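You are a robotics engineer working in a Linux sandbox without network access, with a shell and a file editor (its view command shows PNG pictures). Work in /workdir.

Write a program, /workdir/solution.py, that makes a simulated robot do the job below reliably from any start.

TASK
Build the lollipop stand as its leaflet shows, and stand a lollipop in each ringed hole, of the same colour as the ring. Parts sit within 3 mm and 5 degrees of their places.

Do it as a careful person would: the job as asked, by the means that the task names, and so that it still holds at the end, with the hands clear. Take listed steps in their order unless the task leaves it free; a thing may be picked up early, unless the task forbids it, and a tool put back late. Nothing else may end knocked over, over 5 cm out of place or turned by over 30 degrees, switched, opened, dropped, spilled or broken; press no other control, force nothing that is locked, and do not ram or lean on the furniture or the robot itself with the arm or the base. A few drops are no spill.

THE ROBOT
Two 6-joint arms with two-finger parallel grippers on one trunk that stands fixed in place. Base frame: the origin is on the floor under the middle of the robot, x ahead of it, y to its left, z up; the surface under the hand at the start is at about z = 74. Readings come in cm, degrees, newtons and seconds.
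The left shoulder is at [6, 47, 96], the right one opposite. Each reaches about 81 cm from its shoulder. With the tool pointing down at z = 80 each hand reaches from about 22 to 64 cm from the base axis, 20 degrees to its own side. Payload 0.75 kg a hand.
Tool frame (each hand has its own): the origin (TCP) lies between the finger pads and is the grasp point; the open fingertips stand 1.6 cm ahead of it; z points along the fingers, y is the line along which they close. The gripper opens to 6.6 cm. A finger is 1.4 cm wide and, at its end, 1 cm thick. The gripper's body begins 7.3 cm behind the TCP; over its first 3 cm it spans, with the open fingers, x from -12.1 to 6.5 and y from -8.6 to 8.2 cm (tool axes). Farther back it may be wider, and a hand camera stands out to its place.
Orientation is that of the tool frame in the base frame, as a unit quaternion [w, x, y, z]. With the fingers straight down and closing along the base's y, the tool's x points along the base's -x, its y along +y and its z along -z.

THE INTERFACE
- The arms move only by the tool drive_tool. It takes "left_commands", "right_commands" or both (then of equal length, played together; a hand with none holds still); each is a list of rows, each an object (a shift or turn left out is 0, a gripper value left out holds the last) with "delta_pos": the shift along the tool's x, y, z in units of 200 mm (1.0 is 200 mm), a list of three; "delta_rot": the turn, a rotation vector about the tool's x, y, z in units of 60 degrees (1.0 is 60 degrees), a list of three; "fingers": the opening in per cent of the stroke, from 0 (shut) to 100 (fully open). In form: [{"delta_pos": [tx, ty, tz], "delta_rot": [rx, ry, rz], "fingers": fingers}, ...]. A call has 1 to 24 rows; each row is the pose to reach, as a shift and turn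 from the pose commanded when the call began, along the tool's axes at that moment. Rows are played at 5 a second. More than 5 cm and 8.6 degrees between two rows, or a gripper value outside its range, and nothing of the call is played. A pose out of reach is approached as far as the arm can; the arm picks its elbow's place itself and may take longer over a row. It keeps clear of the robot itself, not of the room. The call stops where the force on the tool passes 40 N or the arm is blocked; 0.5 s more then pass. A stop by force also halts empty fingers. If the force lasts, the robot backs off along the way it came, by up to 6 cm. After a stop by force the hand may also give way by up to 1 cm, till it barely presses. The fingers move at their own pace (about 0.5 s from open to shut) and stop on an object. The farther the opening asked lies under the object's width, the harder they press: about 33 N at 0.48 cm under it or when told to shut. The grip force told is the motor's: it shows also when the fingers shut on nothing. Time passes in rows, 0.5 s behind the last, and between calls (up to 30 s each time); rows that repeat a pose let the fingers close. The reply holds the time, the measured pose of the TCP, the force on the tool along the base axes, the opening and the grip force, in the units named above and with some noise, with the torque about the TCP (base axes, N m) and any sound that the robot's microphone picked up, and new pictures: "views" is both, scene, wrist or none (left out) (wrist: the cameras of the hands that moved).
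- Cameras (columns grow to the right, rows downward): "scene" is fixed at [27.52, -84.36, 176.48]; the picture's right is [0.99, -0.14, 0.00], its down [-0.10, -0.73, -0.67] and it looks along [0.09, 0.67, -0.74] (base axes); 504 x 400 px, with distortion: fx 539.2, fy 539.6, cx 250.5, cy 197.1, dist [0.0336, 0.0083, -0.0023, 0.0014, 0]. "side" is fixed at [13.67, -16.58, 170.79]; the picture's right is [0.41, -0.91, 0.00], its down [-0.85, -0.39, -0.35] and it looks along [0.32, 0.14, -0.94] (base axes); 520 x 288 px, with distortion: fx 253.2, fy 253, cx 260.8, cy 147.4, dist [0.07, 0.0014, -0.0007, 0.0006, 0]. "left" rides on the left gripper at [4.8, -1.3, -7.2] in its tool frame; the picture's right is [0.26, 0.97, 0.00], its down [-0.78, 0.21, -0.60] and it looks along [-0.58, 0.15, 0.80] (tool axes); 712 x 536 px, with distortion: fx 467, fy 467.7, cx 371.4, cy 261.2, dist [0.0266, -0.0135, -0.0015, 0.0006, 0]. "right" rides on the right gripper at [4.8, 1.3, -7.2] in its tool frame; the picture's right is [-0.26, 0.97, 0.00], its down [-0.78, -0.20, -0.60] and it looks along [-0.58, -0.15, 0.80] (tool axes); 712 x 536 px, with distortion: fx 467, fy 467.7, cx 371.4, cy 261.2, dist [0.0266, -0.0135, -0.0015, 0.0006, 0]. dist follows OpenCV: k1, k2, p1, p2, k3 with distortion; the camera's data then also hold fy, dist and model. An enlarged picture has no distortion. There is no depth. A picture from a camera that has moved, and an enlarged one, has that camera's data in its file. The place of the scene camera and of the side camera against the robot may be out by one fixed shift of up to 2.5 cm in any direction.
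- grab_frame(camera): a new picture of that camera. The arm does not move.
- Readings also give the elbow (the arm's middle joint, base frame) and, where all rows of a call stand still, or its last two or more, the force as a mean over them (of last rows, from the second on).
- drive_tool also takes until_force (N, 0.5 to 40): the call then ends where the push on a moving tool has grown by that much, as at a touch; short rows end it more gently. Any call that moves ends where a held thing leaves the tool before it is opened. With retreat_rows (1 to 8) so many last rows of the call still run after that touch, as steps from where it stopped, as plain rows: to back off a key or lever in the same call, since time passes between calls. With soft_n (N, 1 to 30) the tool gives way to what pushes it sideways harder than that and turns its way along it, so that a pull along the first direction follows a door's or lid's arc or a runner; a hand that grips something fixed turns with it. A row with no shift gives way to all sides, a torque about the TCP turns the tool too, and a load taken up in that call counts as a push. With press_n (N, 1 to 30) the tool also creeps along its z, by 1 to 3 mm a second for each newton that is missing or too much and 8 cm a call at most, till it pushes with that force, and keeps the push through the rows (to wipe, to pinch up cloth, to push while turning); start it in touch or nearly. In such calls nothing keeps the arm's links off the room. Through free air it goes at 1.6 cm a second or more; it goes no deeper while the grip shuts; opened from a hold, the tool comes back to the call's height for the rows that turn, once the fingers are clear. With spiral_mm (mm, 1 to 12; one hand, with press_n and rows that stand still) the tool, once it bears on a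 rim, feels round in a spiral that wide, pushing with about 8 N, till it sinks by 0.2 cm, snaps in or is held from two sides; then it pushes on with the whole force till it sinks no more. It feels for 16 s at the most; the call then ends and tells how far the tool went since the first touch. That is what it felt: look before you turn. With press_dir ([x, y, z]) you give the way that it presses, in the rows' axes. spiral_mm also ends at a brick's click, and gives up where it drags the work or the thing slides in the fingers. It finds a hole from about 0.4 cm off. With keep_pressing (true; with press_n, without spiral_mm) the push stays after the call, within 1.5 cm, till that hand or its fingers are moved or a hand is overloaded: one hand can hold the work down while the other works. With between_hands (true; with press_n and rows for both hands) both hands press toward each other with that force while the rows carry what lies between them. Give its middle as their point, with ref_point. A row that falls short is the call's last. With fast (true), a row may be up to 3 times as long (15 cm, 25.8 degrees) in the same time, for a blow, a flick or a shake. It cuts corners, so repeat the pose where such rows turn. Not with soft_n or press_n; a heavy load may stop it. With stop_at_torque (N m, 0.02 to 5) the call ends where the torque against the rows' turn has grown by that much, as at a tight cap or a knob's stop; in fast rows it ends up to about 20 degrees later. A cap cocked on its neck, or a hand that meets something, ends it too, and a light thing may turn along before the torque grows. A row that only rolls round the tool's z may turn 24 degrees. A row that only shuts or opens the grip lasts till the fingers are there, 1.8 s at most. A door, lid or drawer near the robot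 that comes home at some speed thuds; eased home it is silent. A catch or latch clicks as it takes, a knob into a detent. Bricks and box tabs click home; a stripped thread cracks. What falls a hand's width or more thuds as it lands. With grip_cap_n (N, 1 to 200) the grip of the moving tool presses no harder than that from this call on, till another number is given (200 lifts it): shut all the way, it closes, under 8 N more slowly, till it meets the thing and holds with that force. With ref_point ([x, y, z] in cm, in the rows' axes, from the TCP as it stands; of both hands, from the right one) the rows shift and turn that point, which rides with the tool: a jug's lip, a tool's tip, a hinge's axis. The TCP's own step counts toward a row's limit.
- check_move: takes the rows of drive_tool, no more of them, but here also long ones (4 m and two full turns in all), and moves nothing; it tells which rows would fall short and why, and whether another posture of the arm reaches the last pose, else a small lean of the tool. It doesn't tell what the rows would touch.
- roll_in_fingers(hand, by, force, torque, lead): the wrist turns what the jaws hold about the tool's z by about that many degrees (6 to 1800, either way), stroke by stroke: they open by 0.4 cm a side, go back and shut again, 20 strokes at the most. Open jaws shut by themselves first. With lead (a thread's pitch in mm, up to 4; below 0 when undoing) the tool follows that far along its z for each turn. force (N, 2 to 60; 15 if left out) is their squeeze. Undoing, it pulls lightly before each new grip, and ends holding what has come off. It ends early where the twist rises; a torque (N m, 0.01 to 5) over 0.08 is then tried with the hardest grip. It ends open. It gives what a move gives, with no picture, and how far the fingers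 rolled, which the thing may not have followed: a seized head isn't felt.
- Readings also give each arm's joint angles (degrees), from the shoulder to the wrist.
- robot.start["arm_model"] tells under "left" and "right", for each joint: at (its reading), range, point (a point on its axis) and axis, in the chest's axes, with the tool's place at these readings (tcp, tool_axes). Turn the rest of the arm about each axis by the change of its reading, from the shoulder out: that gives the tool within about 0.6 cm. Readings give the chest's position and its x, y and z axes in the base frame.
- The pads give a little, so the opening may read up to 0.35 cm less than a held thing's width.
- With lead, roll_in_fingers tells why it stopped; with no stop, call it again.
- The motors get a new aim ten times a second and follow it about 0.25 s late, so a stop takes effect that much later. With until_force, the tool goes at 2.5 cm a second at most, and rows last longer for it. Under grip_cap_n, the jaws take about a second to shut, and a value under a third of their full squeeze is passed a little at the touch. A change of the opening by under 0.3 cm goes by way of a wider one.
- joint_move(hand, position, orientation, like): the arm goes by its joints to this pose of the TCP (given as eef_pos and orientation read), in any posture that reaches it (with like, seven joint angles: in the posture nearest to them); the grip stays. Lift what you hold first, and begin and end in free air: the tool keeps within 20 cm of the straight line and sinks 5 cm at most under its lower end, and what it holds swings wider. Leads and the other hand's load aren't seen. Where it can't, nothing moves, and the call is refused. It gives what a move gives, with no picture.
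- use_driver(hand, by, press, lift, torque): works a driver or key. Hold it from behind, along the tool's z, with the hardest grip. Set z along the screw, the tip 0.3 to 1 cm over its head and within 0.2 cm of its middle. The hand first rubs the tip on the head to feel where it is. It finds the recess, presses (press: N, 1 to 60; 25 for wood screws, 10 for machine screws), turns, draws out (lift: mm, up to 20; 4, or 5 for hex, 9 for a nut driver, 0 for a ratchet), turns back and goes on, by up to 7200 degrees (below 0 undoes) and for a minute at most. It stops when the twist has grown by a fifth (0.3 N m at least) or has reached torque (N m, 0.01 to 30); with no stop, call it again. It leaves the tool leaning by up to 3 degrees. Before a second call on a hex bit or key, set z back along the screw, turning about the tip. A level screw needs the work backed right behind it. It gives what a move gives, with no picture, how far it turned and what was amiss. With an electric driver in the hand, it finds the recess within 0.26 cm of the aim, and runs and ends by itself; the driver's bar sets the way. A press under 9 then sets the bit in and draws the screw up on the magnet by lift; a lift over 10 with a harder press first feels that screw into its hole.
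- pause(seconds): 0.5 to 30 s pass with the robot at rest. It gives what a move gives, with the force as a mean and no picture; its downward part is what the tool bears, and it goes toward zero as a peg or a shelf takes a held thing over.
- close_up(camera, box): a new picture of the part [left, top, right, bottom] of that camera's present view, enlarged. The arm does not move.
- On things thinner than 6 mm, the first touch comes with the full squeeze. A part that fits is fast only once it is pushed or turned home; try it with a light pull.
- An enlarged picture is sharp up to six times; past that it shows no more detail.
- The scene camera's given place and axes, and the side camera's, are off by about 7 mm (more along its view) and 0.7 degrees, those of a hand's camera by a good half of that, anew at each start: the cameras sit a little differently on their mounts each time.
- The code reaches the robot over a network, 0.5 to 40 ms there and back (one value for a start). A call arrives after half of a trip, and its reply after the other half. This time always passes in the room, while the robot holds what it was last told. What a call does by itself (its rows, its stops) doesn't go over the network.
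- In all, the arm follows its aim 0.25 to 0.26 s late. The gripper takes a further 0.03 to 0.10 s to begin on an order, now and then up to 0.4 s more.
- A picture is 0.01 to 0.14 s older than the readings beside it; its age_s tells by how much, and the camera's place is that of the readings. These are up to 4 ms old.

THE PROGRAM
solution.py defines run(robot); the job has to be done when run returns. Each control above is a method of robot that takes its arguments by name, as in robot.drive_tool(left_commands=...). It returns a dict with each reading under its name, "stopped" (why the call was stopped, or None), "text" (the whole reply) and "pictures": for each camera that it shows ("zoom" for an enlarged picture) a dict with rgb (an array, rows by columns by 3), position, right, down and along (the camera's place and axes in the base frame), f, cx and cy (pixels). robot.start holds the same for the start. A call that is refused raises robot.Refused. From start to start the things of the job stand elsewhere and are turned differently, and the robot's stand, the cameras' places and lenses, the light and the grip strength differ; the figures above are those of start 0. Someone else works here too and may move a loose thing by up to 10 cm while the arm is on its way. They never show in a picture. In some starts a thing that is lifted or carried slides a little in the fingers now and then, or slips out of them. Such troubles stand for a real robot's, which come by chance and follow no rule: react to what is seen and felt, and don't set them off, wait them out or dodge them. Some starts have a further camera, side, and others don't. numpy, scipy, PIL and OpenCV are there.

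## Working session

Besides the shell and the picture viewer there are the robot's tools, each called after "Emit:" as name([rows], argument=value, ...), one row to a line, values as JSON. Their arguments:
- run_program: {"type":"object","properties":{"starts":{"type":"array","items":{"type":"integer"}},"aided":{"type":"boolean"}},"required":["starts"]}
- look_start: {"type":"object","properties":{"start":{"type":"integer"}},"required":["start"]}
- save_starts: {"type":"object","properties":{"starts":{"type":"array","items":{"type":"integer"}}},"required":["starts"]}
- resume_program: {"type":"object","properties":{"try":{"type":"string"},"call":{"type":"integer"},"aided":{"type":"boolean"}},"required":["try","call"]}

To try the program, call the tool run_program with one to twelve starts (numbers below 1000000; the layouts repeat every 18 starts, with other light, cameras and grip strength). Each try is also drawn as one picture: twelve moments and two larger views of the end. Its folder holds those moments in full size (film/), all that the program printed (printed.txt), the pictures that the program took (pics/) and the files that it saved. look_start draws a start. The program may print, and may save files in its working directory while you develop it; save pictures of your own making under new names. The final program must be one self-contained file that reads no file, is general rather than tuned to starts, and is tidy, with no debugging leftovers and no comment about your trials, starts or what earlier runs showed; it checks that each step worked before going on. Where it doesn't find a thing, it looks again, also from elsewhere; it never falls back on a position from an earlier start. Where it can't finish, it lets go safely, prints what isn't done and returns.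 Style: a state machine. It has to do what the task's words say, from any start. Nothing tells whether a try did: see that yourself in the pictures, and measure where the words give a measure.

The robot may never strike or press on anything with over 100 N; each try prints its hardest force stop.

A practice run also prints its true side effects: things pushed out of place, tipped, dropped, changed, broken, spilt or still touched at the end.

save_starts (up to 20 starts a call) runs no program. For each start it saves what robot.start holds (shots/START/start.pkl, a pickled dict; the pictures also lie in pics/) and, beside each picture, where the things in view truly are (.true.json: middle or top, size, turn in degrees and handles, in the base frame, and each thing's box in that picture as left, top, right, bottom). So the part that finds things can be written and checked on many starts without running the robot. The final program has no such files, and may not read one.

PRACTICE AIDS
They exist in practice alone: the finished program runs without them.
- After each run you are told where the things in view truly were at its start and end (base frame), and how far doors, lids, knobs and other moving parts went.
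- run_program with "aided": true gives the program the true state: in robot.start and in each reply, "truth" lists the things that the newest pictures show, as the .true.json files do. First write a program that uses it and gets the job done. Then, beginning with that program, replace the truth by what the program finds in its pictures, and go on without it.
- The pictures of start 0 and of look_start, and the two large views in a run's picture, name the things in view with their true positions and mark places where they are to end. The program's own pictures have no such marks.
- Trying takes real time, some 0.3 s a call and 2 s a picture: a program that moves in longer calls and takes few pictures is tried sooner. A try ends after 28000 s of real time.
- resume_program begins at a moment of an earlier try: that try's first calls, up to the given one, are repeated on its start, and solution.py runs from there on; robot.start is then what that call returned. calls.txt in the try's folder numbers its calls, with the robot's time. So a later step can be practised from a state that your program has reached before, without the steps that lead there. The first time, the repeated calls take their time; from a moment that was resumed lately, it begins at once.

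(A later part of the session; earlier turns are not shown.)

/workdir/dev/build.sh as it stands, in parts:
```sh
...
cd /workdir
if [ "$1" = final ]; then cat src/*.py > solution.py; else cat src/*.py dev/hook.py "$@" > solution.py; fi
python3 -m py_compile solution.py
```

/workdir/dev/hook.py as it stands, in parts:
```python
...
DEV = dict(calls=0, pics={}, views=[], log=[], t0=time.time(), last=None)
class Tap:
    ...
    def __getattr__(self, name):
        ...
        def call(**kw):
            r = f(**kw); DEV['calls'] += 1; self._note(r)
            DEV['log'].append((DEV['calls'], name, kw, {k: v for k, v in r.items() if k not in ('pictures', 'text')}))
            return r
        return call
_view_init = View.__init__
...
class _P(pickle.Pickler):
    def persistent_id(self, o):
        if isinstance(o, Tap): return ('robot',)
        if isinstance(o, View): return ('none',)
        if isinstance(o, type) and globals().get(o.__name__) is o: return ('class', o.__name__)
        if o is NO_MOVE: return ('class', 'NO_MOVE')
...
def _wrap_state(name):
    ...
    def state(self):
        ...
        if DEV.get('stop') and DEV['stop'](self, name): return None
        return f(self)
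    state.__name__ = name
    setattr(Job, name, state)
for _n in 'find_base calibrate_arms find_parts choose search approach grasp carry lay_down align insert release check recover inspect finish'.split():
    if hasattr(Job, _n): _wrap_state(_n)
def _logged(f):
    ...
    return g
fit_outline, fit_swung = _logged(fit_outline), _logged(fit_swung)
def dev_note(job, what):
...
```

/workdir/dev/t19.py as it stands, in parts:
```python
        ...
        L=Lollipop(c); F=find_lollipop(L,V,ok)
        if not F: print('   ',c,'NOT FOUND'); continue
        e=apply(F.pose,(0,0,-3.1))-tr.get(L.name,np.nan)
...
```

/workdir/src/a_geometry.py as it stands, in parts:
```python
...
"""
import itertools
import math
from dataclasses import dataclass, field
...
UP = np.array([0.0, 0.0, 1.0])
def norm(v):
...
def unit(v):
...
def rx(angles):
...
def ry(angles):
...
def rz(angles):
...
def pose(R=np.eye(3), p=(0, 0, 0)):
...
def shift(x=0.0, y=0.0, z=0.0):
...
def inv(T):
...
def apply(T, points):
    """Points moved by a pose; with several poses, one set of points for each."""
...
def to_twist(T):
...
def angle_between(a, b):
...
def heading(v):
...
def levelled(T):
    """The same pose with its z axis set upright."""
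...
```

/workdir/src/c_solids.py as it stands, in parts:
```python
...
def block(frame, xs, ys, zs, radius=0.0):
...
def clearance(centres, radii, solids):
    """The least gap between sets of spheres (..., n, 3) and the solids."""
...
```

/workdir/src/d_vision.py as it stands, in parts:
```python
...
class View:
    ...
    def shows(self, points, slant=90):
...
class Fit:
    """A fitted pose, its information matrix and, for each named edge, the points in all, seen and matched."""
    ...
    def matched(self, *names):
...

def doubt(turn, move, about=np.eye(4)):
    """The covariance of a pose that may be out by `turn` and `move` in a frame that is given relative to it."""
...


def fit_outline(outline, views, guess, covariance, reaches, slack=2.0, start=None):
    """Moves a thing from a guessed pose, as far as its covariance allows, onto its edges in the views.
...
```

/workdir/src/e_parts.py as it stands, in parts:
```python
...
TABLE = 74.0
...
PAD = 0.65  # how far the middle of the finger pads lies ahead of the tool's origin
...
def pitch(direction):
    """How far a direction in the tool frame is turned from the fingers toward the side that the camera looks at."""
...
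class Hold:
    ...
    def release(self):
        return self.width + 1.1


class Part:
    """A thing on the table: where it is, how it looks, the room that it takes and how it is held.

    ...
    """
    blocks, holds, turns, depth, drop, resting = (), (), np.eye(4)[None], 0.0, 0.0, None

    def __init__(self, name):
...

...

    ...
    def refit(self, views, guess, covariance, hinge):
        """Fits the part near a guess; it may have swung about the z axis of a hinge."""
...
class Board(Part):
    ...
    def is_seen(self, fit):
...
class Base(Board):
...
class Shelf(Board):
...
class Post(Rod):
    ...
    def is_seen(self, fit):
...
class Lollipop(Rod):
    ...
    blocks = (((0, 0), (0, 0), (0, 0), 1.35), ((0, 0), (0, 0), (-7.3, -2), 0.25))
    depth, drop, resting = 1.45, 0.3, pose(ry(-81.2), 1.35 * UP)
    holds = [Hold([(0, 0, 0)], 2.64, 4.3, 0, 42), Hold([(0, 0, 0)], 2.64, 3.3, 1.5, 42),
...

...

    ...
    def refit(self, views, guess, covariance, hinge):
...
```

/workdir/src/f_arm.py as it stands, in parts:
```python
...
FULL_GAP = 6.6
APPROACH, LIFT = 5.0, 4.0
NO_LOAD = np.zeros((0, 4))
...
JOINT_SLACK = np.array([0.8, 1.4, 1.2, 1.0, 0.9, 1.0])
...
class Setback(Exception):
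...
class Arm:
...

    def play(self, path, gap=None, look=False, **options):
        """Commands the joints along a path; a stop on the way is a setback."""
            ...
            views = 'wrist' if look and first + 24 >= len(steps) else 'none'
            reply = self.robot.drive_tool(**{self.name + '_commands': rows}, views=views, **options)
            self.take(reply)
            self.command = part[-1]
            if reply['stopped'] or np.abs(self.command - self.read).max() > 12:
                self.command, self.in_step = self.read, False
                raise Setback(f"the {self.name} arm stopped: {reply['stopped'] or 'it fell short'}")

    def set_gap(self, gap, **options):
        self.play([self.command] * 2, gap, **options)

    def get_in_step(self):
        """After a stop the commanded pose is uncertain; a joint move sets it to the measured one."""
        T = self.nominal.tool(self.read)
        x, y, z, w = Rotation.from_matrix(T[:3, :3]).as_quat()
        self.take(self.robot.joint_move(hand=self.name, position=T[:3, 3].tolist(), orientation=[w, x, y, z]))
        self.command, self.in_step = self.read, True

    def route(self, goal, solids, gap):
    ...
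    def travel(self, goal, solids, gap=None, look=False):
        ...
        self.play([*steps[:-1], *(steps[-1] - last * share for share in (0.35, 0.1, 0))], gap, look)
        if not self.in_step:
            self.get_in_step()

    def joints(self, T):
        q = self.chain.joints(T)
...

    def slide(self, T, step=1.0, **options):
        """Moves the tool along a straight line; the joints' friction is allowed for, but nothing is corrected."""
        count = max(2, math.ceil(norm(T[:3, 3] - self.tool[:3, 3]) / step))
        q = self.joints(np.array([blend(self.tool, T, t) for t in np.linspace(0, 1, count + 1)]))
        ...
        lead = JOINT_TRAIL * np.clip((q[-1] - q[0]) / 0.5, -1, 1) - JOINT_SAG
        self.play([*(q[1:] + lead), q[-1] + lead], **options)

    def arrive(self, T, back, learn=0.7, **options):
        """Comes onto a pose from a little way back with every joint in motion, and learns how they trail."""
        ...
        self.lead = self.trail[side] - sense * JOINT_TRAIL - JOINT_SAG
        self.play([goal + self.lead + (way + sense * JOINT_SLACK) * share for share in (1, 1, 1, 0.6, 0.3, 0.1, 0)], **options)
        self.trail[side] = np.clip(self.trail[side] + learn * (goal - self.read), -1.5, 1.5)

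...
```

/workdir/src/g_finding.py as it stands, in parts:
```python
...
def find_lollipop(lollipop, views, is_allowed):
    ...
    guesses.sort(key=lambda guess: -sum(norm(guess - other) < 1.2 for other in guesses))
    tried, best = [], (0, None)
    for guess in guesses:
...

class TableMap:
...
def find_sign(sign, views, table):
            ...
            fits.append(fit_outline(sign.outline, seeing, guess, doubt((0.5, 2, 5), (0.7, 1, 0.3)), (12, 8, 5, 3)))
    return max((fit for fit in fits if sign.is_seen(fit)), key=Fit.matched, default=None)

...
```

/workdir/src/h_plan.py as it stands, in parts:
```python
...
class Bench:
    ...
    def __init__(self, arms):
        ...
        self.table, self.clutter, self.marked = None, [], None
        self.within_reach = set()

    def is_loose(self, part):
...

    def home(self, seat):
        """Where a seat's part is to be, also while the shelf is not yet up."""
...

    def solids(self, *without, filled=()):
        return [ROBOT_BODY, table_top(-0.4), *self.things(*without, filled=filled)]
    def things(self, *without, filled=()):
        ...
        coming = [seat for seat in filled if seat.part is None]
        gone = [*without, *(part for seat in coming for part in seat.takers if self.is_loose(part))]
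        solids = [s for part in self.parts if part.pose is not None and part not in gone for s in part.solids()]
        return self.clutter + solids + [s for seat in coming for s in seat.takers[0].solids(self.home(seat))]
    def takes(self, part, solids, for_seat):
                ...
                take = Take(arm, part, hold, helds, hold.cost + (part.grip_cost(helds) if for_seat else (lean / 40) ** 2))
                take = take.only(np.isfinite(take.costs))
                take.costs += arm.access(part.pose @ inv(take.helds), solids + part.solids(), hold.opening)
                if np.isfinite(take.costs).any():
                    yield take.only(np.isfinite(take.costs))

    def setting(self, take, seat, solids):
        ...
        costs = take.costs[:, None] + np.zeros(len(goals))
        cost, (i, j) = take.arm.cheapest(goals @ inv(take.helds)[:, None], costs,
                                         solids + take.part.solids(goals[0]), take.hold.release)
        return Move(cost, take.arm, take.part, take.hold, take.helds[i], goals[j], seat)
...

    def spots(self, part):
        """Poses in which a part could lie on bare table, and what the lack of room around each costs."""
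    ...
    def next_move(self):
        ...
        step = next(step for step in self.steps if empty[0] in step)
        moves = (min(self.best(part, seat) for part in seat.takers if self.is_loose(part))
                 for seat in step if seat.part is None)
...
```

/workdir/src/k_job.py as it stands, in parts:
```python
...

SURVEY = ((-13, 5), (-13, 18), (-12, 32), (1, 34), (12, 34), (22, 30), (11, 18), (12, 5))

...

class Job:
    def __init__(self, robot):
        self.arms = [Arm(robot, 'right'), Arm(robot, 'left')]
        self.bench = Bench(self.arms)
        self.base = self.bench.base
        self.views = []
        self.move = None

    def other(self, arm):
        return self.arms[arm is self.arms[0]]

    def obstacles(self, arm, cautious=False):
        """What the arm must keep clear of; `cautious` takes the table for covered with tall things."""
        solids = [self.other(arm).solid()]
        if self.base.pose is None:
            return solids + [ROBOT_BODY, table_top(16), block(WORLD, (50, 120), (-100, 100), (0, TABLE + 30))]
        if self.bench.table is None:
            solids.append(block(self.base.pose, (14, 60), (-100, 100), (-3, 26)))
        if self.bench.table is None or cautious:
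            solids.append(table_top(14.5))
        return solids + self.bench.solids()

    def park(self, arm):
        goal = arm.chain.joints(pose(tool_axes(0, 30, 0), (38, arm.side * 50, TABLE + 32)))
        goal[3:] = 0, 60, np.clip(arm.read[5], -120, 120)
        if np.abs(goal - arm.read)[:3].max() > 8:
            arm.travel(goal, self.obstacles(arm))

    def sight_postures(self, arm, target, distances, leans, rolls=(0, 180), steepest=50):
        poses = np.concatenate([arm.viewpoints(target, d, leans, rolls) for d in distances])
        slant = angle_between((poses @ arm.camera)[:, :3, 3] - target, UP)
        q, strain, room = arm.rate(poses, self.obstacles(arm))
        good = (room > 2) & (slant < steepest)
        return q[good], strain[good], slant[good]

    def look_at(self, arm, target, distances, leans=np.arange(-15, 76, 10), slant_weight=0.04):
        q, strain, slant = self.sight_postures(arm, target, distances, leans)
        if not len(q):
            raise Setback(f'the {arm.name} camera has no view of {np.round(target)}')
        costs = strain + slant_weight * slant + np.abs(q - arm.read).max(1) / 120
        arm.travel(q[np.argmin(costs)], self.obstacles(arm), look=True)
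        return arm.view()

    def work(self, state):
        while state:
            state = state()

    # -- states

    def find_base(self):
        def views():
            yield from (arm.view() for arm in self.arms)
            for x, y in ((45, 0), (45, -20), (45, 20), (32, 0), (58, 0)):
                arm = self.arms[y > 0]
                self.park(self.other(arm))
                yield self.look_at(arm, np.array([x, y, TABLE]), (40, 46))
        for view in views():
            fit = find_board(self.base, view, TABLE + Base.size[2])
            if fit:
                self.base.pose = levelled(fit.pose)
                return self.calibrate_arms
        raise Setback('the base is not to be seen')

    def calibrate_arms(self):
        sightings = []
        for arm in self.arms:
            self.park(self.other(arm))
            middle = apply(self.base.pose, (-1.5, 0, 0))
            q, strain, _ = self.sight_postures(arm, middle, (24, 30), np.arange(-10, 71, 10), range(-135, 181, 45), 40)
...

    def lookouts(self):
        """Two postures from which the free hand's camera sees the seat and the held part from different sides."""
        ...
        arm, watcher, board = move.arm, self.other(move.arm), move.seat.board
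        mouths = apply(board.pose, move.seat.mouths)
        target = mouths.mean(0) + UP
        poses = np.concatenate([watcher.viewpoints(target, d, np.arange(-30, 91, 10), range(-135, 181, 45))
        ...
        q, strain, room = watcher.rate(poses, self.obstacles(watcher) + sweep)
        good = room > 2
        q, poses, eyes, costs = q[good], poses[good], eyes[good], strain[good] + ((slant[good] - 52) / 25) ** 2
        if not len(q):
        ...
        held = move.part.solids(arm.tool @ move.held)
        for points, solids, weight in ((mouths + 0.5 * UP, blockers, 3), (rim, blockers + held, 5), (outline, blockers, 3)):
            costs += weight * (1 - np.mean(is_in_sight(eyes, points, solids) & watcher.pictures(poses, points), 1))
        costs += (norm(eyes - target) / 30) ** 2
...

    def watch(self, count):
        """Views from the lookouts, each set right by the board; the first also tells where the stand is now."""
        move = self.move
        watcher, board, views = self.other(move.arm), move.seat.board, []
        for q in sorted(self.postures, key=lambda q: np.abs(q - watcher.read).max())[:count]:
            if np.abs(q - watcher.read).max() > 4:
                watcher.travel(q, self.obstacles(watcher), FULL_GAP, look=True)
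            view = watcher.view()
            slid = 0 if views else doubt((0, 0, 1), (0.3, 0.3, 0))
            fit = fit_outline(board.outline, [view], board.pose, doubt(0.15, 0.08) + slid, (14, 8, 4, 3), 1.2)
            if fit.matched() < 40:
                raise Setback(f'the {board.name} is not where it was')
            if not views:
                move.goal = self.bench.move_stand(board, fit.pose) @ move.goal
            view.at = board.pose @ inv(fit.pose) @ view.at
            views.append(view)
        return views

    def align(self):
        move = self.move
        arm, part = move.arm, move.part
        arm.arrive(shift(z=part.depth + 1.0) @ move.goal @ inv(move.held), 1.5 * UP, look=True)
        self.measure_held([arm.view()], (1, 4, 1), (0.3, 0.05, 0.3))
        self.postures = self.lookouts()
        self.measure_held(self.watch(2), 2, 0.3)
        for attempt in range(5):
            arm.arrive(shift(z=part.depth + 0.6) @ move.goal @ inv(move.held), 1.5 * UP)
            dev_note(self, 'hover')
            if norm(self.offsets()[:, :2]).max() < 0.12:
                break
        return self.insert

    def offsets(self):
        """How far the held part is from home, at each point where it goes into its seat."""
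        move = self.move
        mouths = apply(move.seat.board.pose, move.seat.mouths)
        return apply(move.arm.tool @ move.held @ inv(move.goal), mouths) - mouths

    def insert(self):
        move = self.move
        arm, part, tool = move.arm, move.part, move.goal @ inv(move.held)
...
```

View /workdir/v/m.png

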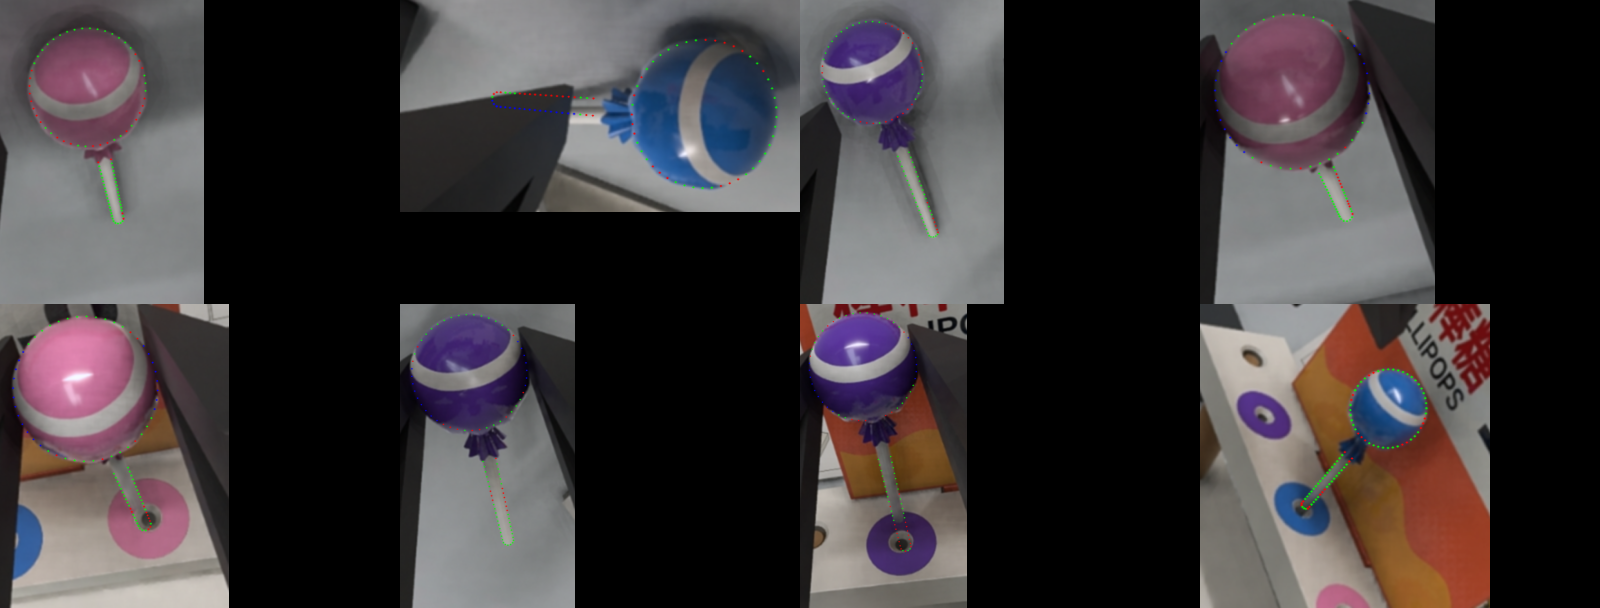

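```bash
cd /workdir; cp -r src dev/src_old1; python3 - <<'E'
def sub(f,a,b):
    s=open(f).read(); assert s.count(a)==1,(f,a,s.count(a)); open(f,'w').write(s.replace(a,b))
# ---- arm
sub('src/f_arm.py','''            reply = self.robot.drive_tool(**{self.name + '_commands': rows}, views=views, **options)
            self.take(reply)
            self.command = part[-1]
            if reply['stopped'] or np.abs(self.command - self.read).max() > 12:
                self.command, self.in_step = self.read, False
                raise Setback(f"the {self.name} arm stopped: {reply['stopped'] or 'it fell short'}")

    def set_gap(self, gap, **options):
        self.play([self.command] * 2, gap, **options)

    def get_in_step(self):
        """After a stop the commanded pose is uncertain; a joint move sets it to the measured one."""
        T = self.nominal.tool(self.read)
        x, y, z, w = Rotation.from_matrix(T[:3, :3]).as_quat()
        self.take(self.robot.joint_move(hand=self.name, position=T[:3, 3].tolist(), orientation=[w, x, y, z]))
        self.command, self.in_step = self.read, True
''','''            reply = self.call(self.robot.drive_tool, **{self.name + '_commands': rows}, views=views)
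            stopped = reply['stopped'] or (np.abs(part[-1] - self.read).max() > 12 and 'it fell short')
            self.command = part[-1]
            if stopped or 'out of reach' in reply['text']:
                self.command, self.in_step = self.read, False
            if stopped:
                raise Setback(f'the {self.name} arm stopped ({stopped})')

    def call(self, control, **arguments):
        try:
            reply = control(**arguments)
        except self.robot.Refused as refusal:
            raise Setback(f'a move of the {self.name} arm was refused ({refusal})') from None
        self.take(reply)
        return reply

    def set_gap(self, gap):
        self.play([self.command] * 2, gap)

    def get_in_step(self):
        """After a stop the commanded pose is uncertain; a joint move sets it to the measured one."""
        T = self.nominal.tool(self.read)
        x, y, z, w = Rotation.from_matrix(T[:3, :3]).as_quat()
        self.command = self.read
        self.call(self.robot.joint_move, hand=self.name, position=T[:3, 3].tolist(), orientation=[w, x, y, z])
        self.in_step = True
''')
sub('src/f_arm.py',"def play(self, path, gap=None, look=False, **options):","def play(self, path, gap=None, look=False):")
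sub('src/f_arm.py','''        if not self.in_step:
            self.get_in_step()
''','''        if not self.in_step:
            self.get_in_step()
            self.play([goal - JOINT_SAG] * 2, look=look)
''')
sub('src/f_arm.py','def slide(self, T, step=1.0, **options):','def slide(self, T, look=False):')
sub('src/f_arm.py','math.ceil(norm(T[:3, 3] - self.tool[:3, 3]) / step))','math.ceil(norm(T[:3, 3] - self.tool[:3, 3])))')
sub('src/f_arm.py',"self.play([*(q[1:] + lead), q[-1] + lead], **options)","self.play([*(q[1:] + lead), q[-1] + lead], look=look)")
sub('src/f_arm.py',"def arrive(self, T, back, learn=0.7, **options):","def arrive(self, T, back, learn=0.7, look=False):")
sub('src/f_arm.py','''        self.play([goal + self.lead + (way + sense * JOINT_SLACK) * share for share in (1, 1, 1, 0.6, 0.3, 0.1, 0)], **options)
        self.trail[side] = np.clip(self.trail[side] + learn * (goal - self.read), -1.5, 1.5)''','''        shares = np.array([1, 1, 1, 0.6, 0.3, 0.1, 0])[:, None]
        self.play(goal + self.lead + (way + sense * JOINT_SLACK) * shares, look=look)
        self.trail[side] = np.clip(self.trail[side] + learn * (goal - self.read), -2.5, 2.5)''')
sub('src/e_parts.py','''    blocks, holds, turns, depth, drop, resting = (), (), np.eye(4)[None], 0.0, 0.0, None''','''    blocks, holds, turns, depth, drop, resting = (), (), np.eye(4)[None], 0.0, 0.0, None
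    pushes = ((1, 0), (2, 1.5), (5, 2))  # downward and wiggling forces with which it is coaxed home''')
sub('src/e_parts.py','''    depth, drop, resting = 1.45, 0.3, pose(ry(-81.2), 1.35 * UP)''','''    depth, drop, resting, pushes = 1.45, 0.3, pose(ry(-81.2), 1.35 * UP), ((0, 0), (0, 1))''')
# ---- plan
sub('src/h_plan.py','''        cost, (i, j) = take.arm.cheapest(goals @ inv(take.helds)[:, None], costs,
''','''        cost, (i, j) = take.arm.cheapest(shift(z=take.part.drop) @ goals @ inv(take.helds)[:, None], costs,
''')
sub('src/h_plan.py','''                take = take.only(np.isfinite(take.costs))
                take.costs += arm''','''                take = take.only(np.isfinite(take.costs))
                for failed in self.failures:
                    if failed.part is part and failed.arm is arm:
                        take.costs += 1.5 * (norm(to_twist(inv(failed.held) @ take.helds) / [8, 8, 8, 1, 1, 1]) < 1.5)
                take.costs += arm''')
sub('src/h_plan.py',"        self.within_reach = set()\n","        self.within_reach, self.failures = set(), []\n")
sub('src/h_plan.py','''for part in seat.takers if self.is_loose(part))
                 for seat in step if seat.part is None)''','''for part in seat.takers if self.is_at_hand(part)), default=NO_MOVE)
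                 for seat in step if seat.part is None)''')
sub('src/h_plan.py',"moves = (min(self.best(part, seat)","moves = (min((self.best(part, seat)")
sub('src/h_plan.py','''    def home(self, seat):''','''    def is_at_hand(self, part):
        return part.pose is not None and self.is_loose(part)

    def missing(self):
        return [part for part in self.parts if part.pose is None]

    def home(self, seat):''')
sub('src/h_plan.py','''    def spots(self, part):''','''    def letting_go(self, move):
        """The move that brings a held part, turned as it is, just above a bare place on the table."""
        arm, part = move.arm, move.part
        centres, radii = arm.spheres(arm.read)
        points = self.table.points[6:-6:4, 6:-6:4].reshape(-1, 3)
        points = points[clearance(points[:, None], 0, self.things(part) + [self.marked]) > 5]
        tools = pose(arm.tool[:3, :3], points + (arm.tool[2, 3] - np.min(centres[:, 2] - radii)) * UP)
        cost, (i,) = arm.cheapest(tools, norm(points - arm.tool[:3, 3]) / 40, self.solids(part), move.hold.release)
        return Move(cost, arm, part, move.hold, move.held, tools[i] @ move.held)

    def spots(self, part):''')
s=open('src/k_job.py').read()
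head=s[:s.index('class Job:')].replace('''SURVEY = (''','''MOST_SETBACKS, MOST_LOOKS, MOST_TRIES = 24, 3, 4
SURVEY = (''')
def grab(name,end): 
    a=s.index('    def '+name+'('); return s[a:s.index('    def '+end+'(')]
body=head+'''class Job:
    """The state machine: each state is a method that returns the next one, or raises a Setback."""

    def __init__(self, robot):
        self.arms = [Arm(robot, 'right'), Arm(robot, 'left')]
        self.bench = Bench(self.arms)
        self.base = self.bench.base
        self.chance = np.random.default_rng(0)
        self.is_calibrated = False
        self.views, self.looks = [], 0
        self.move, self.postures, self.tries = None, [], 0

    def work(self, state):
        setbacks = 0
        while state:
            try:
                state = state()
            except Setback as setback:
                print(f'Setback: {setback}.')
                setbacks += 1
                state = self.recover if setbacks < MOST_SETBACKS else self.finish

    # -- getting about and looking

    def other(self, arm):
        return self.arms[arm is self.arms[0]]

    def obstacles(self, arm):
        """What the arm must keep clear of. Until the table is mapped, it counts as covered with tall things."""
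        solids = [self.other(arm).solid()]
        if self.base.pose is None:
            return solids + [ROBOT_BODY, table_top(16), block(WORLD, (50, 120), (-100, 100), (0, TABLE + 30))]
        if self.bench.table is None:
            solids += [block(self.base.pose, (14, 60), (-100, 100), (-3, 26)), table_top(14.5)]
        return solids + self.bench.solids()

'''+grab('park','sight_postures')+'''    def sight_postures(self, arm, target, distances, leans, rolls=(0, 180), steepest=50):
        poses = np.concatenate([arm.viewpoints(target, d, leans, rolls) for d in distances])
        slant = angle_between((poses @ arm.camera)[:, :3, 3] - target, UP)
        q, strain, room = arm.rate(poses, self.obstacles(arm) + [table_top(14.5)])
        good = (room > 2) & (slant < steepest)
        return q[good], strain[good], slant[good]

    def look_at(self, arm, target, slant=0):
        """A view of a point from about this far off the vertical, or None if the arm can't get one."""
        q, strain, slants = self.sight_postures(arm, target, (34, 40, 46), np.arange(-15, 76, 10))
        if not len(q):
            return None
        costs = strain + np.abs(slants - slant) / 25 + np.abs(q - arm.read).max(1) / 120
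        arm.travel(q[np.argmin(costs)], self.obstacles(arm), FULL_GAP, look=True)
        return arm.view()

    def look_around(self, arm):
        """Looks at each part of the table on the arm's side; each further round goes to other viewpoints."""
        for x, y in SURVEY:
            target = apply(self.base.pose, (x, arm.side * y, -Base.size[2]))
            around = target + [(0, 0, 0), (5, 0, 0), (-5, 0, 0), (0, 5, 0), (0, -5, 0)]
            if np.min(sum(view.shows(around, 45) for view in self.views)) < 3 + 2 * self.looks:
                aside = self.chance.uniform(-4, 4, 3) * [1, 1, 0] * bool(self.looks)
                self.views += filter(None, [self.look_at(arm, target + aside, 15 * self.looks)])

    def look_at_stand(self, arm):
        """Two views of the stand, from which its place is brought up to date."""
        targets = apply(self.base.pose, [(-3, 0, 4), (-3, 8 * arm.side, 4)])
        views = list(filter(None, [self.look_at(arm, target, slant) for target, slant in zip(targets, (40, 25))]))
        fits = [fit for view in views for fit in [find_board(self.base, view, self.base.pose[2, 3])] if fit]
        if not fits:
            raise Setback('the base is not where it was')
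        self.bench.move_stand(self.base, max(fits, key=Fit.matched).pose)
        fit = fit_outline(self.base.outline, views, self.base.pose, doubt(*SLIDING), (12, 8, 4, 3))
        self.bench.move_stand(self.base, fit.pose)
        return views

    # -- states: getting to know the table

    def find_base(self):
        def views():
            yield from (arm.view() for arm in self.arms)
            for x, y in ((45, 0), (45, -20), (45, 20), (32, 0), (58, 0)):
                arm = self.arms[y > 0]
                self.park(self.other(arm))
                yield self.look_at(arm, np.array([x, y, TABLE]), self.chance.uniform(0, 30))
        for view in filter(None, views()):
            fit = find_board(self.base, view, TABLE + Base.size[2])
            if fit:
                self.base.pose = levelled(fit.pose)
                return self.calibrate_arms
        raise Setback('the base is not to be seen')

    def calibrate_arms(self):
        """Each camera views the base from many postures, which tells how far its arm's readings are out."""
        self.views, sightings = [], []
        for arm in self.arms:
            self.park(self.other(arm))
            middle = apply(self.base.pose, (-1.5, 0, 0))
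            q, strain, _ = self.sight_postures(arm, middle, (24, 30), np.arange(-10, 71, 10), range(-135, 181, 45), 40)
            for goal in spread_out(q, 0.7 * strain, 8, arm.read) if len(q) else ():
                arm.travel(goal, self.obstacles(arm), look=True)
                self.views.append(arm.view())
                fit = find_board(self.base, self.views[-1], self.base.pose[2, 3])
                if fit:
                    sightings.append((self.views[-1], fit))
            if sum(view.arm == arm.name for view, _ in sightings) < 4:
                raise Setback(f'the {arm.name} camera has too few views of the base')
            self.base.pose, misfits = calibrate(self.arms, sightings, self.base.pose)
            dev_print(arm.name, misfits, arm.errors, self.base.pose[:3, 3], heading(self.base.pose[:3, 0]))
            if np.median(misfits) > 3:
                raise Setback(f'the views of the {arm.name} camera disagree')
            for view in self.views:
                viewer = self.arms[view.arm == 'left']
                view.at = viewer.chain.tool(view.joints) @ viewer.camera
            self.look_around(arm)
        self.is_calibrated = True
        return self.find_parts

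    def survey(self):
        for arm in self.arms:
            self.park(self.other(arm))
            if not self.views:
                self.views = self.look_at_stand(arm)
                self.bench.check_seats(self.views)
            self.look_around(arm)
        return self.find_parts

    def find_parts(self):
        self.bench.find_parts(self.views)
        self.looks += 1
        if self.bench.missing() and self.looks < MOST_LOOKS:
            return self.survey
        self.views, self.looks = [], 0
        return self.choose

    # -- states: moving one part

    def choose(self):
        self.move, self.postures, self.tries = None, [], 0
        if all(seat.part for seat in self.bench.seats):
            return self.inspect
        move = self.bench.next_move()
        if not move < NO_MOVE:
            raise Setback('no part that is next in turn can be reached')
        self.move = move
        return self.approach

    def approach(self):
        """Brings the open fingers before the part and takes a close look at it."""
        move = self.move
        arm, part, tool = move.arm, move.part, move.part.pose @ inv(move.held)
        self.park(self.other(arm))
        arm.travel(arm.joints(tool @ shift(z=-APPROACH)), self.obstacles(arm), move.hold.opening)
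        arm.arrive(tool @ shift(z=-3), -2 * tool[:3, 2], look=True)
        hinge = pose(p=part.pose[:3, 3])
        fit = part.refit([arm.view()], part.pose, doubt((0.7, 0.7, 8), (0.4, 0.4, 0.1), inv(part.pose) @ hinge), hinge)
        if not part.is_seen(fit):
            raise Setback(f'the {part.name} is not where it was')
        part.pose = fit.pose
        return self.grasp

    def grasp(self):
        move = self.move
        arm, part, tool = move.arm, move.part, move.part.pose @ inv(move.held)
        for _ in range(3):
            arm.arrive(tool, -2.5 * tool[:3, 2])
            if norm(arm.tool[:3, 3] - tool[:3, 3]) < 0.2:
                break
        arm.set_gap(0)
        dev_print('     gap', arm.gap, 'miss', arm.tool[:3, 3] - tool[:3, 3])
        if not move.hold.is_filled(arm.gap):
            raise Setback(f'the fingers missed the {part.name}')
        part.pose = None
        self.carry_as(move.held)
        arm.slide(shift(z=LIFT) @ arm.tool, look=True)
        self.measure_held([arm.view()], (2, 4, 2), (0.3, 0.1, 0.3))
        return self.carry

    def carry_as(self, held):
        spheres = self.move.part.spheres()
        self.move.held = held
        self.move.arm.load = np.column_stack([apply(held, spheres[:, :3]), spheres[:, 3]])

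    def measure_held(self, views, turn, slide):
        """Finds how the part sits in the fingers, between which it may have turned and slid by about so much."""
        arm, part, held = self.move.arm, self.move.part, self.move.held
        fit = part.refit(views, arm.tool @ held, doubt(turn, slide, inv(held) @ shift(z=PAD)),
                         arm.tool @ pose(rx(-90), PAD * UP))
        if not self.move.hold.is_filled(arm.gap) or fit.matched() < 10:
            raise Setback(f'the {part.name} is not in the hand as it was')
        self.carry_as(inv(arm.tool) @ fit.pose)
        return fit

    def carry(self):
        move = self.move
        arm, height = move.arm, 2.5 + move.part.depth * bool(move.seat)
        arm.travel(arm.joints(shift(z=height) @ move.goal @ inv(move.held)), self.obstacles(arm), look=not move.seat)
        return self.line_up if move.seat else self.lay_down

    def lay_down(self):
        move = self.move
        self.measure_held([move.arm.view()], (2, 4, 2), (0.3, 0.1, 0.3))
        move.arm.arrive(shift(z=0.1) @ move.goal @ inv(move.held), 2 * UP)
        return self.release

    def line_up(self):
        """Measures where the part and its seat are, and holds it over the seat."""
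        move = self.move
        self.tries += 1
        if self.tries > MOST_TRIES:
            raise Setback(f'the {move.part.name} does not go into its seat')
        if isinstance(move.part, Lollipop):
            self.sight_tip()
        else:
            move.arm.arrive(shift(z=move.part.depth + 1.0) @ move.goal @ inv(move.held), 1.5 * UP, look=True)
            self.measure_held([move.arm.view()], (1, 4, 1), (0.3, 0.05, 0.3))
            self.postures = self.postures or self.lookouts()
            self.measure_held(self.watch(2), 2, 0.3)
        for _ in range(5):
            move.arm.arrive(shift(z=move.part.depth + 0.6) @ move.goal @ inv(move.held), 1.5 * UP)
            dev_note(self, 'hover')
            if norm(self.offsets()[:, :2]).max() < 0.12:
                break
        return self.insert

    def sight_tip(self):
        """Measures a lollipop and its hole by the hand's own camera, with the tip showing against the ring."""
        move = self.move
        arm, part = move.arm, move.part

        def from_hole(tool):
            eye, mouth = (tool @ arm.camera)[:3, 3], self.mouths()[0]
            ray = apply(tool @ move.held, -part.length * UP) - eye
            return eye + ray * (mouth[2] - eye[2]) / ray[2] - mouth

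        for _ in range(4):
            tool = shift(z=part.depth + 1.5) @ move.goal @ inv(move.held)
            beside = 0.9 * unit(tool[:3, 1] * [1, 1, 0]) * np.sign(arm.camera[1, 3])
            arm.arrive(pose(p=beside - from_hole(tool)) @ tool, 1.5 * UP, look=True)
            view = arm.view()
            fit = self.measure_held([view], (2, 4, 2), (0.3, 0.05, 0.3))
            self.anchor(view, True)
            dev_print('     tip at', from_hole(arm.tool), 'beside', beside, 'pitch %.1f' % pitch(-move.held[:3, 2]), move.held[:3, 3])
            if fit.matched('tip') >= 4 and norm(from_hole(arm.tool) - beside) < 0.3:
                return
        raise Setback(f'the tip of the {part.name} is not to be seen')

'''+grab('lookouts','watch').replace('''        mouths = apply(board.pose, move.seat.mouths)
''','''        mouths = self.mouths()
''').replace('good = room > 2\n','good = room > 3\n').replace('''        for points, solids, weight in ((mouths + 0.5 * UP, blockers, 3), (rim, blockers + held, 5), (outline, blockers, 3)):
''','''        sights = (mouths + 0.5 * UP, blockers, 3), (rim, blockers + held, 5), (outline, blockers, 3)
        for points, solids, weight in sights:
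''')+'''    def watch(self, count):
        """Views from so many of the lookouts, the nearest first."""
        watcher, views = self.other(self.move.arm), []
        for q in sorted(self.postures, key=lambda q: np.abs(q - watcher.read).max())[:count]:
            if np.abs(q - watcher.read).max() > 4:
                watcher.travel(q, self.obstacles(watcher), FULL_GAP, look=True)
            views.append(self.anchor(watcher.view(), not views))
        return views

    def anchor(self, view, may_have_slid):
        """Sets a view right by the seat's board, after bringing the stand's place up to date if it may have slid."""
        board = self.move.seat.board
        covariance = doubt(0.15, 0.08) + may_have_slid * doubt(*SLIDING)
        fit = fit_outline(board.outline, [view], board.pose, covariance, (24, 14, 8, 4, 3), 1.2)
        if fit.matched(*board.rings) < 18:
            raise Setback(f'the {board.name} is not where it was')
        if may_have_slid:
            self.move.goal = self.bench.move_stand(board, fit.pose) @ self.move.goal
        view.at = board.pose @ inv(fit.pose) @ view.at
        return view

    def mouths(self):
        return apply(self.move.seat.board.pose, self.move.seat.mouths)

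    def offsets(self):
        """How far the held part is from home, at each point where it goes into its seat."""
        move = self.move
        return apply(move.arm.tool @ move.held @ inv(move.goal), self.mouths()) - self.mouths()

    def insert(self):
        """Lowers the part into its seat, with a light push and a wiggle where it catches."""
        move = self.move
        arm, part, tool, mouth = move.arm, move.part, move.goal @ inv(move.held), self.mouths().mean(0)
        arm.arrive(shift(z=part.depth - 0.4) @ tool, 1.5 * UP, learn=0)
        dev_note(self, 'entry')
        arm.bear(shift(z=part.depth / 3 + part.drop) @ tool, np.zeros((2, 3)), mouth)
        dev_note(self, 'half')
        for down, sideways in part.pushes:
            wiggle = rz(np.arange(0, 720 * bool(sideways), 60))[:, :, 0] * sideways
            arm.bear(shift(z=part.drop) @ tool, np.vstack([wiggle, np.zeros((2, 3))]) - down * UP, mouth)
            dev_note(self, f'push {down}')
            if self.offsets()[:, 2].max() < 0.1 + 2 * part.drop:
                break
        if self.offsets()[:, 2].max() > 0.5 + part.drop:
            arm.slide(shift(z=part.depth + 1.5 - self.offsets()[:, 2].min()) @ arm.tool)
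            return self.line_up
        arm.bear(arm.tool, np.zeros((2, 3)), mouth)
        return self.release

    def release(self):
        move = self.move
        arm = move.arm
        move.part.pose, arm.load = move.goal, NO_LOAD
        arm.set_gap(move.hold.release)
        arm.slide(arm.tool @ shift(z=-APPROACH), look=bool(move.seat))
        return self.check if move.seat else self.choose

    def check(self):
        move = self.move
        move.seat.part = move.part
        if not self.bench.is_home(move.seat, [move.arm.view(), *self.watch(1)]):
            raise Setback(f'the {move.part.name} is not in its seat')
        return self.choose

    # -- states: putting things right, and ending

    def recover(self):
        """Gets the hands clear after a setback. A part that is still held is carried on; else all is found anew."""
        move = self.move
        if not self.is_calibrated:
            return self.find_base
        if move and len(move.arm.load) and move.hold.is_filled(move.arm.gap):
            self.back_off(move.arm, shift(z=3) @ move.arm.tool)
            return self.regain
        if move:
            self.move, move.arm.load = None, NO_LOAD
            self.bench.failures.append(move)
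            move.arm.set_gap(move.hold.opening)
            self.back_off(move.arm, move.arm.tool @ shift(z=-3))
        self.views = []
        return self.survey

    def back_off(self, arm, tool):
        if np.isfinite(arm.strain(arm.chain.joints(tool))) and tool[2, 3] < TABLE + 30:
            arm.slide(tool)

    def regain(self):
        """Finds the stand and the held part anew. After too many tries the part is laid down, to be taken afresh."""
        move, bench = self.move, self.bench
        self.tries += 1
        if self.tries <= MOST_TRIES:
            self.look_at_stand(self.other(move.arm))
            self.measure_held([move.arm.view()], (2, 8, 2), (0.6, 0.05, 0.6))
        self.park(self.other(move.arm))
        take, onward = Take(move.arm, move.part, move.hold, move.held[None], np.zeros(1)), NO_MOVE
        if move.seat and (self.tries <= MOST_TRIES or move.part.resting is None):
            onward, self.tries = bench.setting(take, move.seat, bench.solids()), self.tries % MOST_TRIES
        if not onward < NO_MOVE and move.part.resting is not None:
            bench.failures.append(move)
            onward = bench.laying(take, *bench.spots(move.part))
        if not onward < NO_MOVE:
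            onward = bench.letting_go(move)
        if not onward < NO_MOVE:
            raise Setback(f'there is no place for the {move.part.name}')
        self.move, self.postures = onward, []
        return self.carry

    def inspect(self):
        arm = self.arms[self.chance.integers(2)]
        self.park(self.other(arm))
        self.views = self.look_at_stand(arm)
        return self.finish if self.bench.check_seats(self.views) else self.survey

    def finish(self):
        """Lets go of what is still held, takes the hands clear and tells what is not done."""
        for arm in self.arms:
            with contextlib.suppress(Setback):
                if len(arm.load):
                    move = self.bench.letting_go(self.move)
                    if move < NO_MOVE:
                        arm.travel(arm.joints(move.goal @ inv(move.held)), self.obstacles(arm))
                    arm.load = NO_LOAD
                    arm.set_gap(move.hold.release)
                    self.back_off(arm, arm.tool @ shift(z=-APPROACH))
                self.park(arm)
        empty = [seat.name for seat in self.bench.seats if seat.part is None]
        print('Not in place: ' + ', '.join(empty) + '.' if empty else 'The stand is built and filled.')


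def run(robot):
    job = Job(robot)
    job.work(job.find_base)
'''
body=body.replace('SURVEY = (','SLIDING = (0, 0, 1), (0.3, 0.3, 0)  # how far the stand may have turned and slid on the table\nSURVEY = (',1).replace('doubt(*SLIDING), (12','doubt(0.01, 0.01) + doubt(*SLIDING), (12')
open('src/k_job.py','w').write(body)
sub('src/a_geometry.py','import itertools\n','import contextlib\nimport itertools\n')
sub('src/e_parts.py','''        return self.width + 1.1
''','''        return self.width + 1.1

    def is_filled(self, gap):
        return max(self.width - 0.6, 0.08) < gap < self.width + 0.4
''')
sub('src/h_plan.py','''    def solids(self, *without, filled=()):''','''    def find_parts(self, views):
        """Finds all that is loose on the table."""
        table = TableMap(self.base.pose)
        for part in filter(self.is_loose, self.parts):
            part.pose = None
        if self.shelf.pose is None:
            fits = filter(None, (find_board(self.shelf, view, TABLE + Shelf.size[2]) for view in views))
            self.shelf.pose = max(fits, key=Fit.matched, default=NOT_FOUND).pose
        taken = [solid for part in self.parts if part.pose is not None for solid in part.solids()]

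        def is_allowed(point):
            return table.covers(point, -4) and clearance(point[None], 0, taken) > 0.3
        if self.sign.pose is None:
            self.sign.pose = find_sign(self.sign, views, table).pose
        posts = list(filter(self.is_loose, self.posts))
        for post, fit in zip(posts, find_posts(posts[0], views, table, is_allowed) if posts else ()):
            post.pose = fit.pose
        for lollipop in filter(self.is_loose, self.lollipops):
            lollipop.pose = find_lollipop(lollipop, views, is_allowed).pose
        self.clutter = []
        self.table, (self.clutter, self.marked) = table, table.clutter(views, self.things())

    def is_home(self, seat, views):
        """Whether the views show a seat's part standing in it; if not, the seat counts as empty again."""
        part = seat.part
        mouth = pose(p=apply(seat.board.pose, seat.mouths).mean(0))
        fit = fit_outline(part.outline, views, part.pose, doubt(2, (0.1, 0.1, 0.5), inv(part.pose) @ mouth), (16, 10, 6, 4))
        off = to_twist(inv(mouth) @ fit.pose @ inv(part.pose) @ mouth)
        dev_print('     home?', part.name, off, part.is_seen(fit))
        if not (part.is_seen(fit) and norm(off[:2]) < 6 and norm(off[3:5]) < 0.4 and off[5] < 0.45):
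            seat.part = part.pose = None
        return seat.part is part

    def check_seats(self, views):
        """Checks the filled seats that bear nothing else; tells whether all of them are in order."""
        filled = [seat for seat in self.seats if seat.part]
        bearing = self.posts * (not self.is_loose(self.shelf)) + [seat.board for seat in filled]
        return all([self.is_home(seat, views) for seat in filled if seat.part not in bearing])

    def solids(self, *without, filled=()):''')
sub('src/d_vision.py','''def doubt(turn''','''NOT_FOUND = Fit(None, None, {})


def doubt(turn''')
sub('src/g_finding.py',"tried, best = [], (0, None)","tried, best = [], (0, NOT_FOUND)")
sub('src/g_finding.py',"key=Fit.matched, default=None)","key=Fit.matched, default=NOT_FOUND)")
# ---- hook
s=open('dev/hook.py').read()
s=s.replace("'find_base calibrate_arms find_parts choose search approach grasp carry lay_down align insert release check recover inspect finish'","'find_base calibrate_arms survey find_parts choose approach grasp carry lay_down line_up insert release check recover regain inspect finish'")
s=s.replace("fit_outline, fit_swung = _logged(fit_outline), _logged(fit_swung)","""fit_outline = _logged(fit_outline)
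for _c in (Part, Lollipop):
    _c.refit = (lambda f: lambda self, *a: _logged(lambda o, *b: f(self, *b))(self.outline, *a))(_c.refit)
dev_print = print""")
s=s.replace("""DEV['log'].append((DEV['calls'], name, kw, {k: v for k, v in r.items() if k not in ('pictures', 'text')}))""","""DEV['log'].append((DEV['calls'], name, kw, {k: v for k, v in r.items() if k not in ('pictures', 'text')}))
            for k in r:
                if 'reach' in k or k == 'heard' or 'short' in k: print('  !!', DEV['calls'] + DEV['base_calls'], k, r[k])""")
s=s.replace("""        return f(self)
    state.__name__""","""        out = f(self)
        if name == 'find_parts': print('   ', '; '.join('%s %s' % (p.name.split()[0], 'MISSING' if p.pose is None else p.pose[:3, 3].round(1)) for p in self.bench.parts if self.bench.is_loose(p)))
        return out
    state.__name__""")
s=s.replace("if isinstance(o, View): return ('none',)","if isinstance(o, View): return ('none',)\n        if o is NOT_FOUND: return ('class', 'NOT_FOUND')")
open('dev/hook.py','w').write(s)
E
echo "dev_print = print" >> dev/devlib.py; dev/build.sh; cd dev; sed -i 's/if not F: print/if F.pose is None: print/; s/print(.    sign.,F and/print("    sign",F.pose is not None and/' t19.py; time python3 t19.py 2>&1 | cut -c1-170
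```

```text
010_start0 26 shelf 5 [ 0.07 -0.1  -0.  ] 0.7s
    blue [-0.22  1.58 -0.27] z 75.44 tilt 75 head 0.76 stick 0.69
    brown NOT FOUND
    posts [(array([0.02, 0.03, 0.01]), 0.77), (array([-0.02,  0.05,  0.02]), 0.73)] 3.8 1.3
    sign (array([-0.02, -0.02, -0.05]), -0.5, array([ 1.56,  0.08, 56.98]), {'tab': [128, 35], 'side': [235, 204], 'foot': [108, 59], 'top': [142, 85]}) 1.0
010_start10 26 shelf 13 [0.02 0.01 0.1 ] 0.9s
    orange NOT FOUND
    brown NOT FOUND
    posts [(array([-0.01,  0.06,  0.02]), 0.82), (array([-0.01,  0.02,  0.12]), 0.62)] 3.6 1.1
    sign (array([ 0.02,  0.08, -0.2 ]), 0.3, array([ 2.58,  0.17, 56.94]), {'tab': [112, 49], 'side': [132, 107], 'foot': [86, 86], 'top': [57, 54]}) 1.0
011_start1 29 shelf 17 [ 0.02 -0.05  0.03] 1.4s
    orange NOT FOUND
    brown NOT FOUND
    posts [(array([-0.15, -0.07, -0.06]), 0.82), (array([-0.08, -0.1 , -0.07]), 0.71), (array([  1.38, -10.09,  -0.84]), 0.48)] 3.7 1.1
    sign (array([-0.12,  0.02,  0.01]), -0.3, array([ 2.13,  0.59, 56.96]), {'tab': [112, 38], 'side': [148, 129], 'foot': [83, 83], 'top': [87, 86]}) 1.2
011_start13 29 shelf 16 [-0.1  -0.07 -0.05] 1.3s
    orange NOT FOUND
    red [ 0.04  0.16 -0.38] z 75.38 tilt 75 head 0.80 stick 0.89
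    purple [ 0.11 -0.01 -0.45] z 75.37 tilt 81 head 0.72 stick 1.00
    brown NOT FOUND
    posts [(array([-0.03, -0.09, -0.1 ]), 0.87), (array([-0.05, -0.09, -0.03]), 0.79)] 3.7 1.1
    sign (array([-0.03, -0.1 ,  0.01]), -0.3, array([ 1.81,  1.  , 56.96]), {'tab': [130, 18], 'side': [234, 175], 'foot': [97, 96], 'top': [133, 131]}) 1.0
011_start17 27 shelf 10 [ 0.    0.02 -0.02] 1.0s
    red NOT FOUND
    pink [ 0.25 -0.14 -0.26] z 75.45 tilt 76 head 0.85 stick 0.82
    posts [(array([-0.02,  0.04, -0.03]), 0.94), (array([0.  , 0.02, 0.06]), 0.9)] 4.0 1.2
    sign (array([-0.  , -0.02,  0.09]), -0.0, array([ 1.85,  0.07, 56.97]), {'tab': [179, 86], 'side': [301, 256], 'foot': [144, 143], 'top': [146, 142]}) 1.1
011_start2 28 shelf 17 [ 0.01 -0.05 -0.01] 1.3s
    red [ 0.08  0.34 -0.06] z 75.40 tilt 81 head 0.83 stick 0.88
    blue [-0.03  0.12 -0.36] z 75.41 tilt 75 head 0.82 stick 0.69
    brown NOT FOUND
    posts [(array([ 0.06, -0.08,  0.17]), 0.92), (array([ 0.01, -0.02,  0.08]), 0.83)] 3.9 1.1
    sign (array([ 0.03, -0.05,  0.03]), -0.5, array([ 2.15, -0.16, 56.96]), {'tab': [84, 34], 'side': [147, 127], 'foot': [68, 68], 'top': [103, 102]}) 1.0
011_start3 26 shelf 13 [ 0.05 -0.04  0.01] 1.0s
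    pink [-0.05  0.04 -0.35] z 75.37 tilt 76 head 0.88 stick 0.90
    brown [ -8.13 -37.24  -4.01] z 75.34 tilt 81 head 0.85 stick 0.99
    posts [(array([ 0.01, -0.09, -0.08]), 0.86), (array([-0.05, -0.09,  0.03]), 0.85), (array([  5.18, -13.52,  -1.15]), 0.53), (array([ -8.41, -12.84,  -0.5 ]), 0.49)] 4
    sign (array([ 0.06, -0.02, -0.09]), 0.5, array([ 2.06, -0.32, 56.96]), {'tab': [84, 31], 'side': [134, 134], 'foot': [63, 63], 'top': [62, 61]}) 0.9
011_start4 28 shelf 15 [-0.04  0.01 -0.08] 1.1s
    pink NOT FOUND
    blue [-0.01 -0.05 -0.46] z 75.37 tilt 75 head 0.76 stick 0.86
    brown [16.2  -6.01 -4.  ] z 75.45 tilt 80 head 0.82 stick 0.93
    posts [(array([-0.01, -0.01,  0.02]), 0.94), (array([-0.02, -0.01,  0.02]), 0.89), (array([  1.22, -14.09,  -0.36]), 0.52)] 5.0 1.7
    sign False 1.0
011_start6 29 shelf 19 [-0.05 -0.12  0.02] 1.5s
    pink [ 0.26 -0.06 -0.4 ] z 75.40 tilt 81 head 0.73 stick 0.89
    brown NOT FOUND
    posts [(array([0.01, 0.03, 0.03]), 0.79), (array([-0.03,  0.  ,  0.01]), 0.71), (array([-0.27, -9.36, -1.01]), 0.5)] 4.5 1.1
    sign (array([ 0.03, -0.04,  0.1 ]), -0.5, array([ 1.93,  0.84, 56.96]), {'tab': [84, 9], 'side': [133, 106], 'foot': [72, 71], 'top': [83, 81]}) 1.1
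011_start7 27 shelf 10 [0.01 0.01 0.  ] 0.9s
    brown [17.62 13.21 -3.94] z 75.42 tilt 81 head 0.56 stick 0.79
    posts [(array([ 0.  , -0.05, -0.07]), 0.94), (array([-0.03, -0.05, -0.06]), 0.92)] 4.2 1.1
    sign (array([ 0.02, -0.  ,  0.05]), 0.2, array([ 1.97, -0.06, 56.97]), {'tab': [130, 52], 'side': [213, 213], 'foot': [105, 105], 'top': [142, 142]}) 1.1
real	1m25.486s
user	1m22.166s
sys	0m3.169s
```

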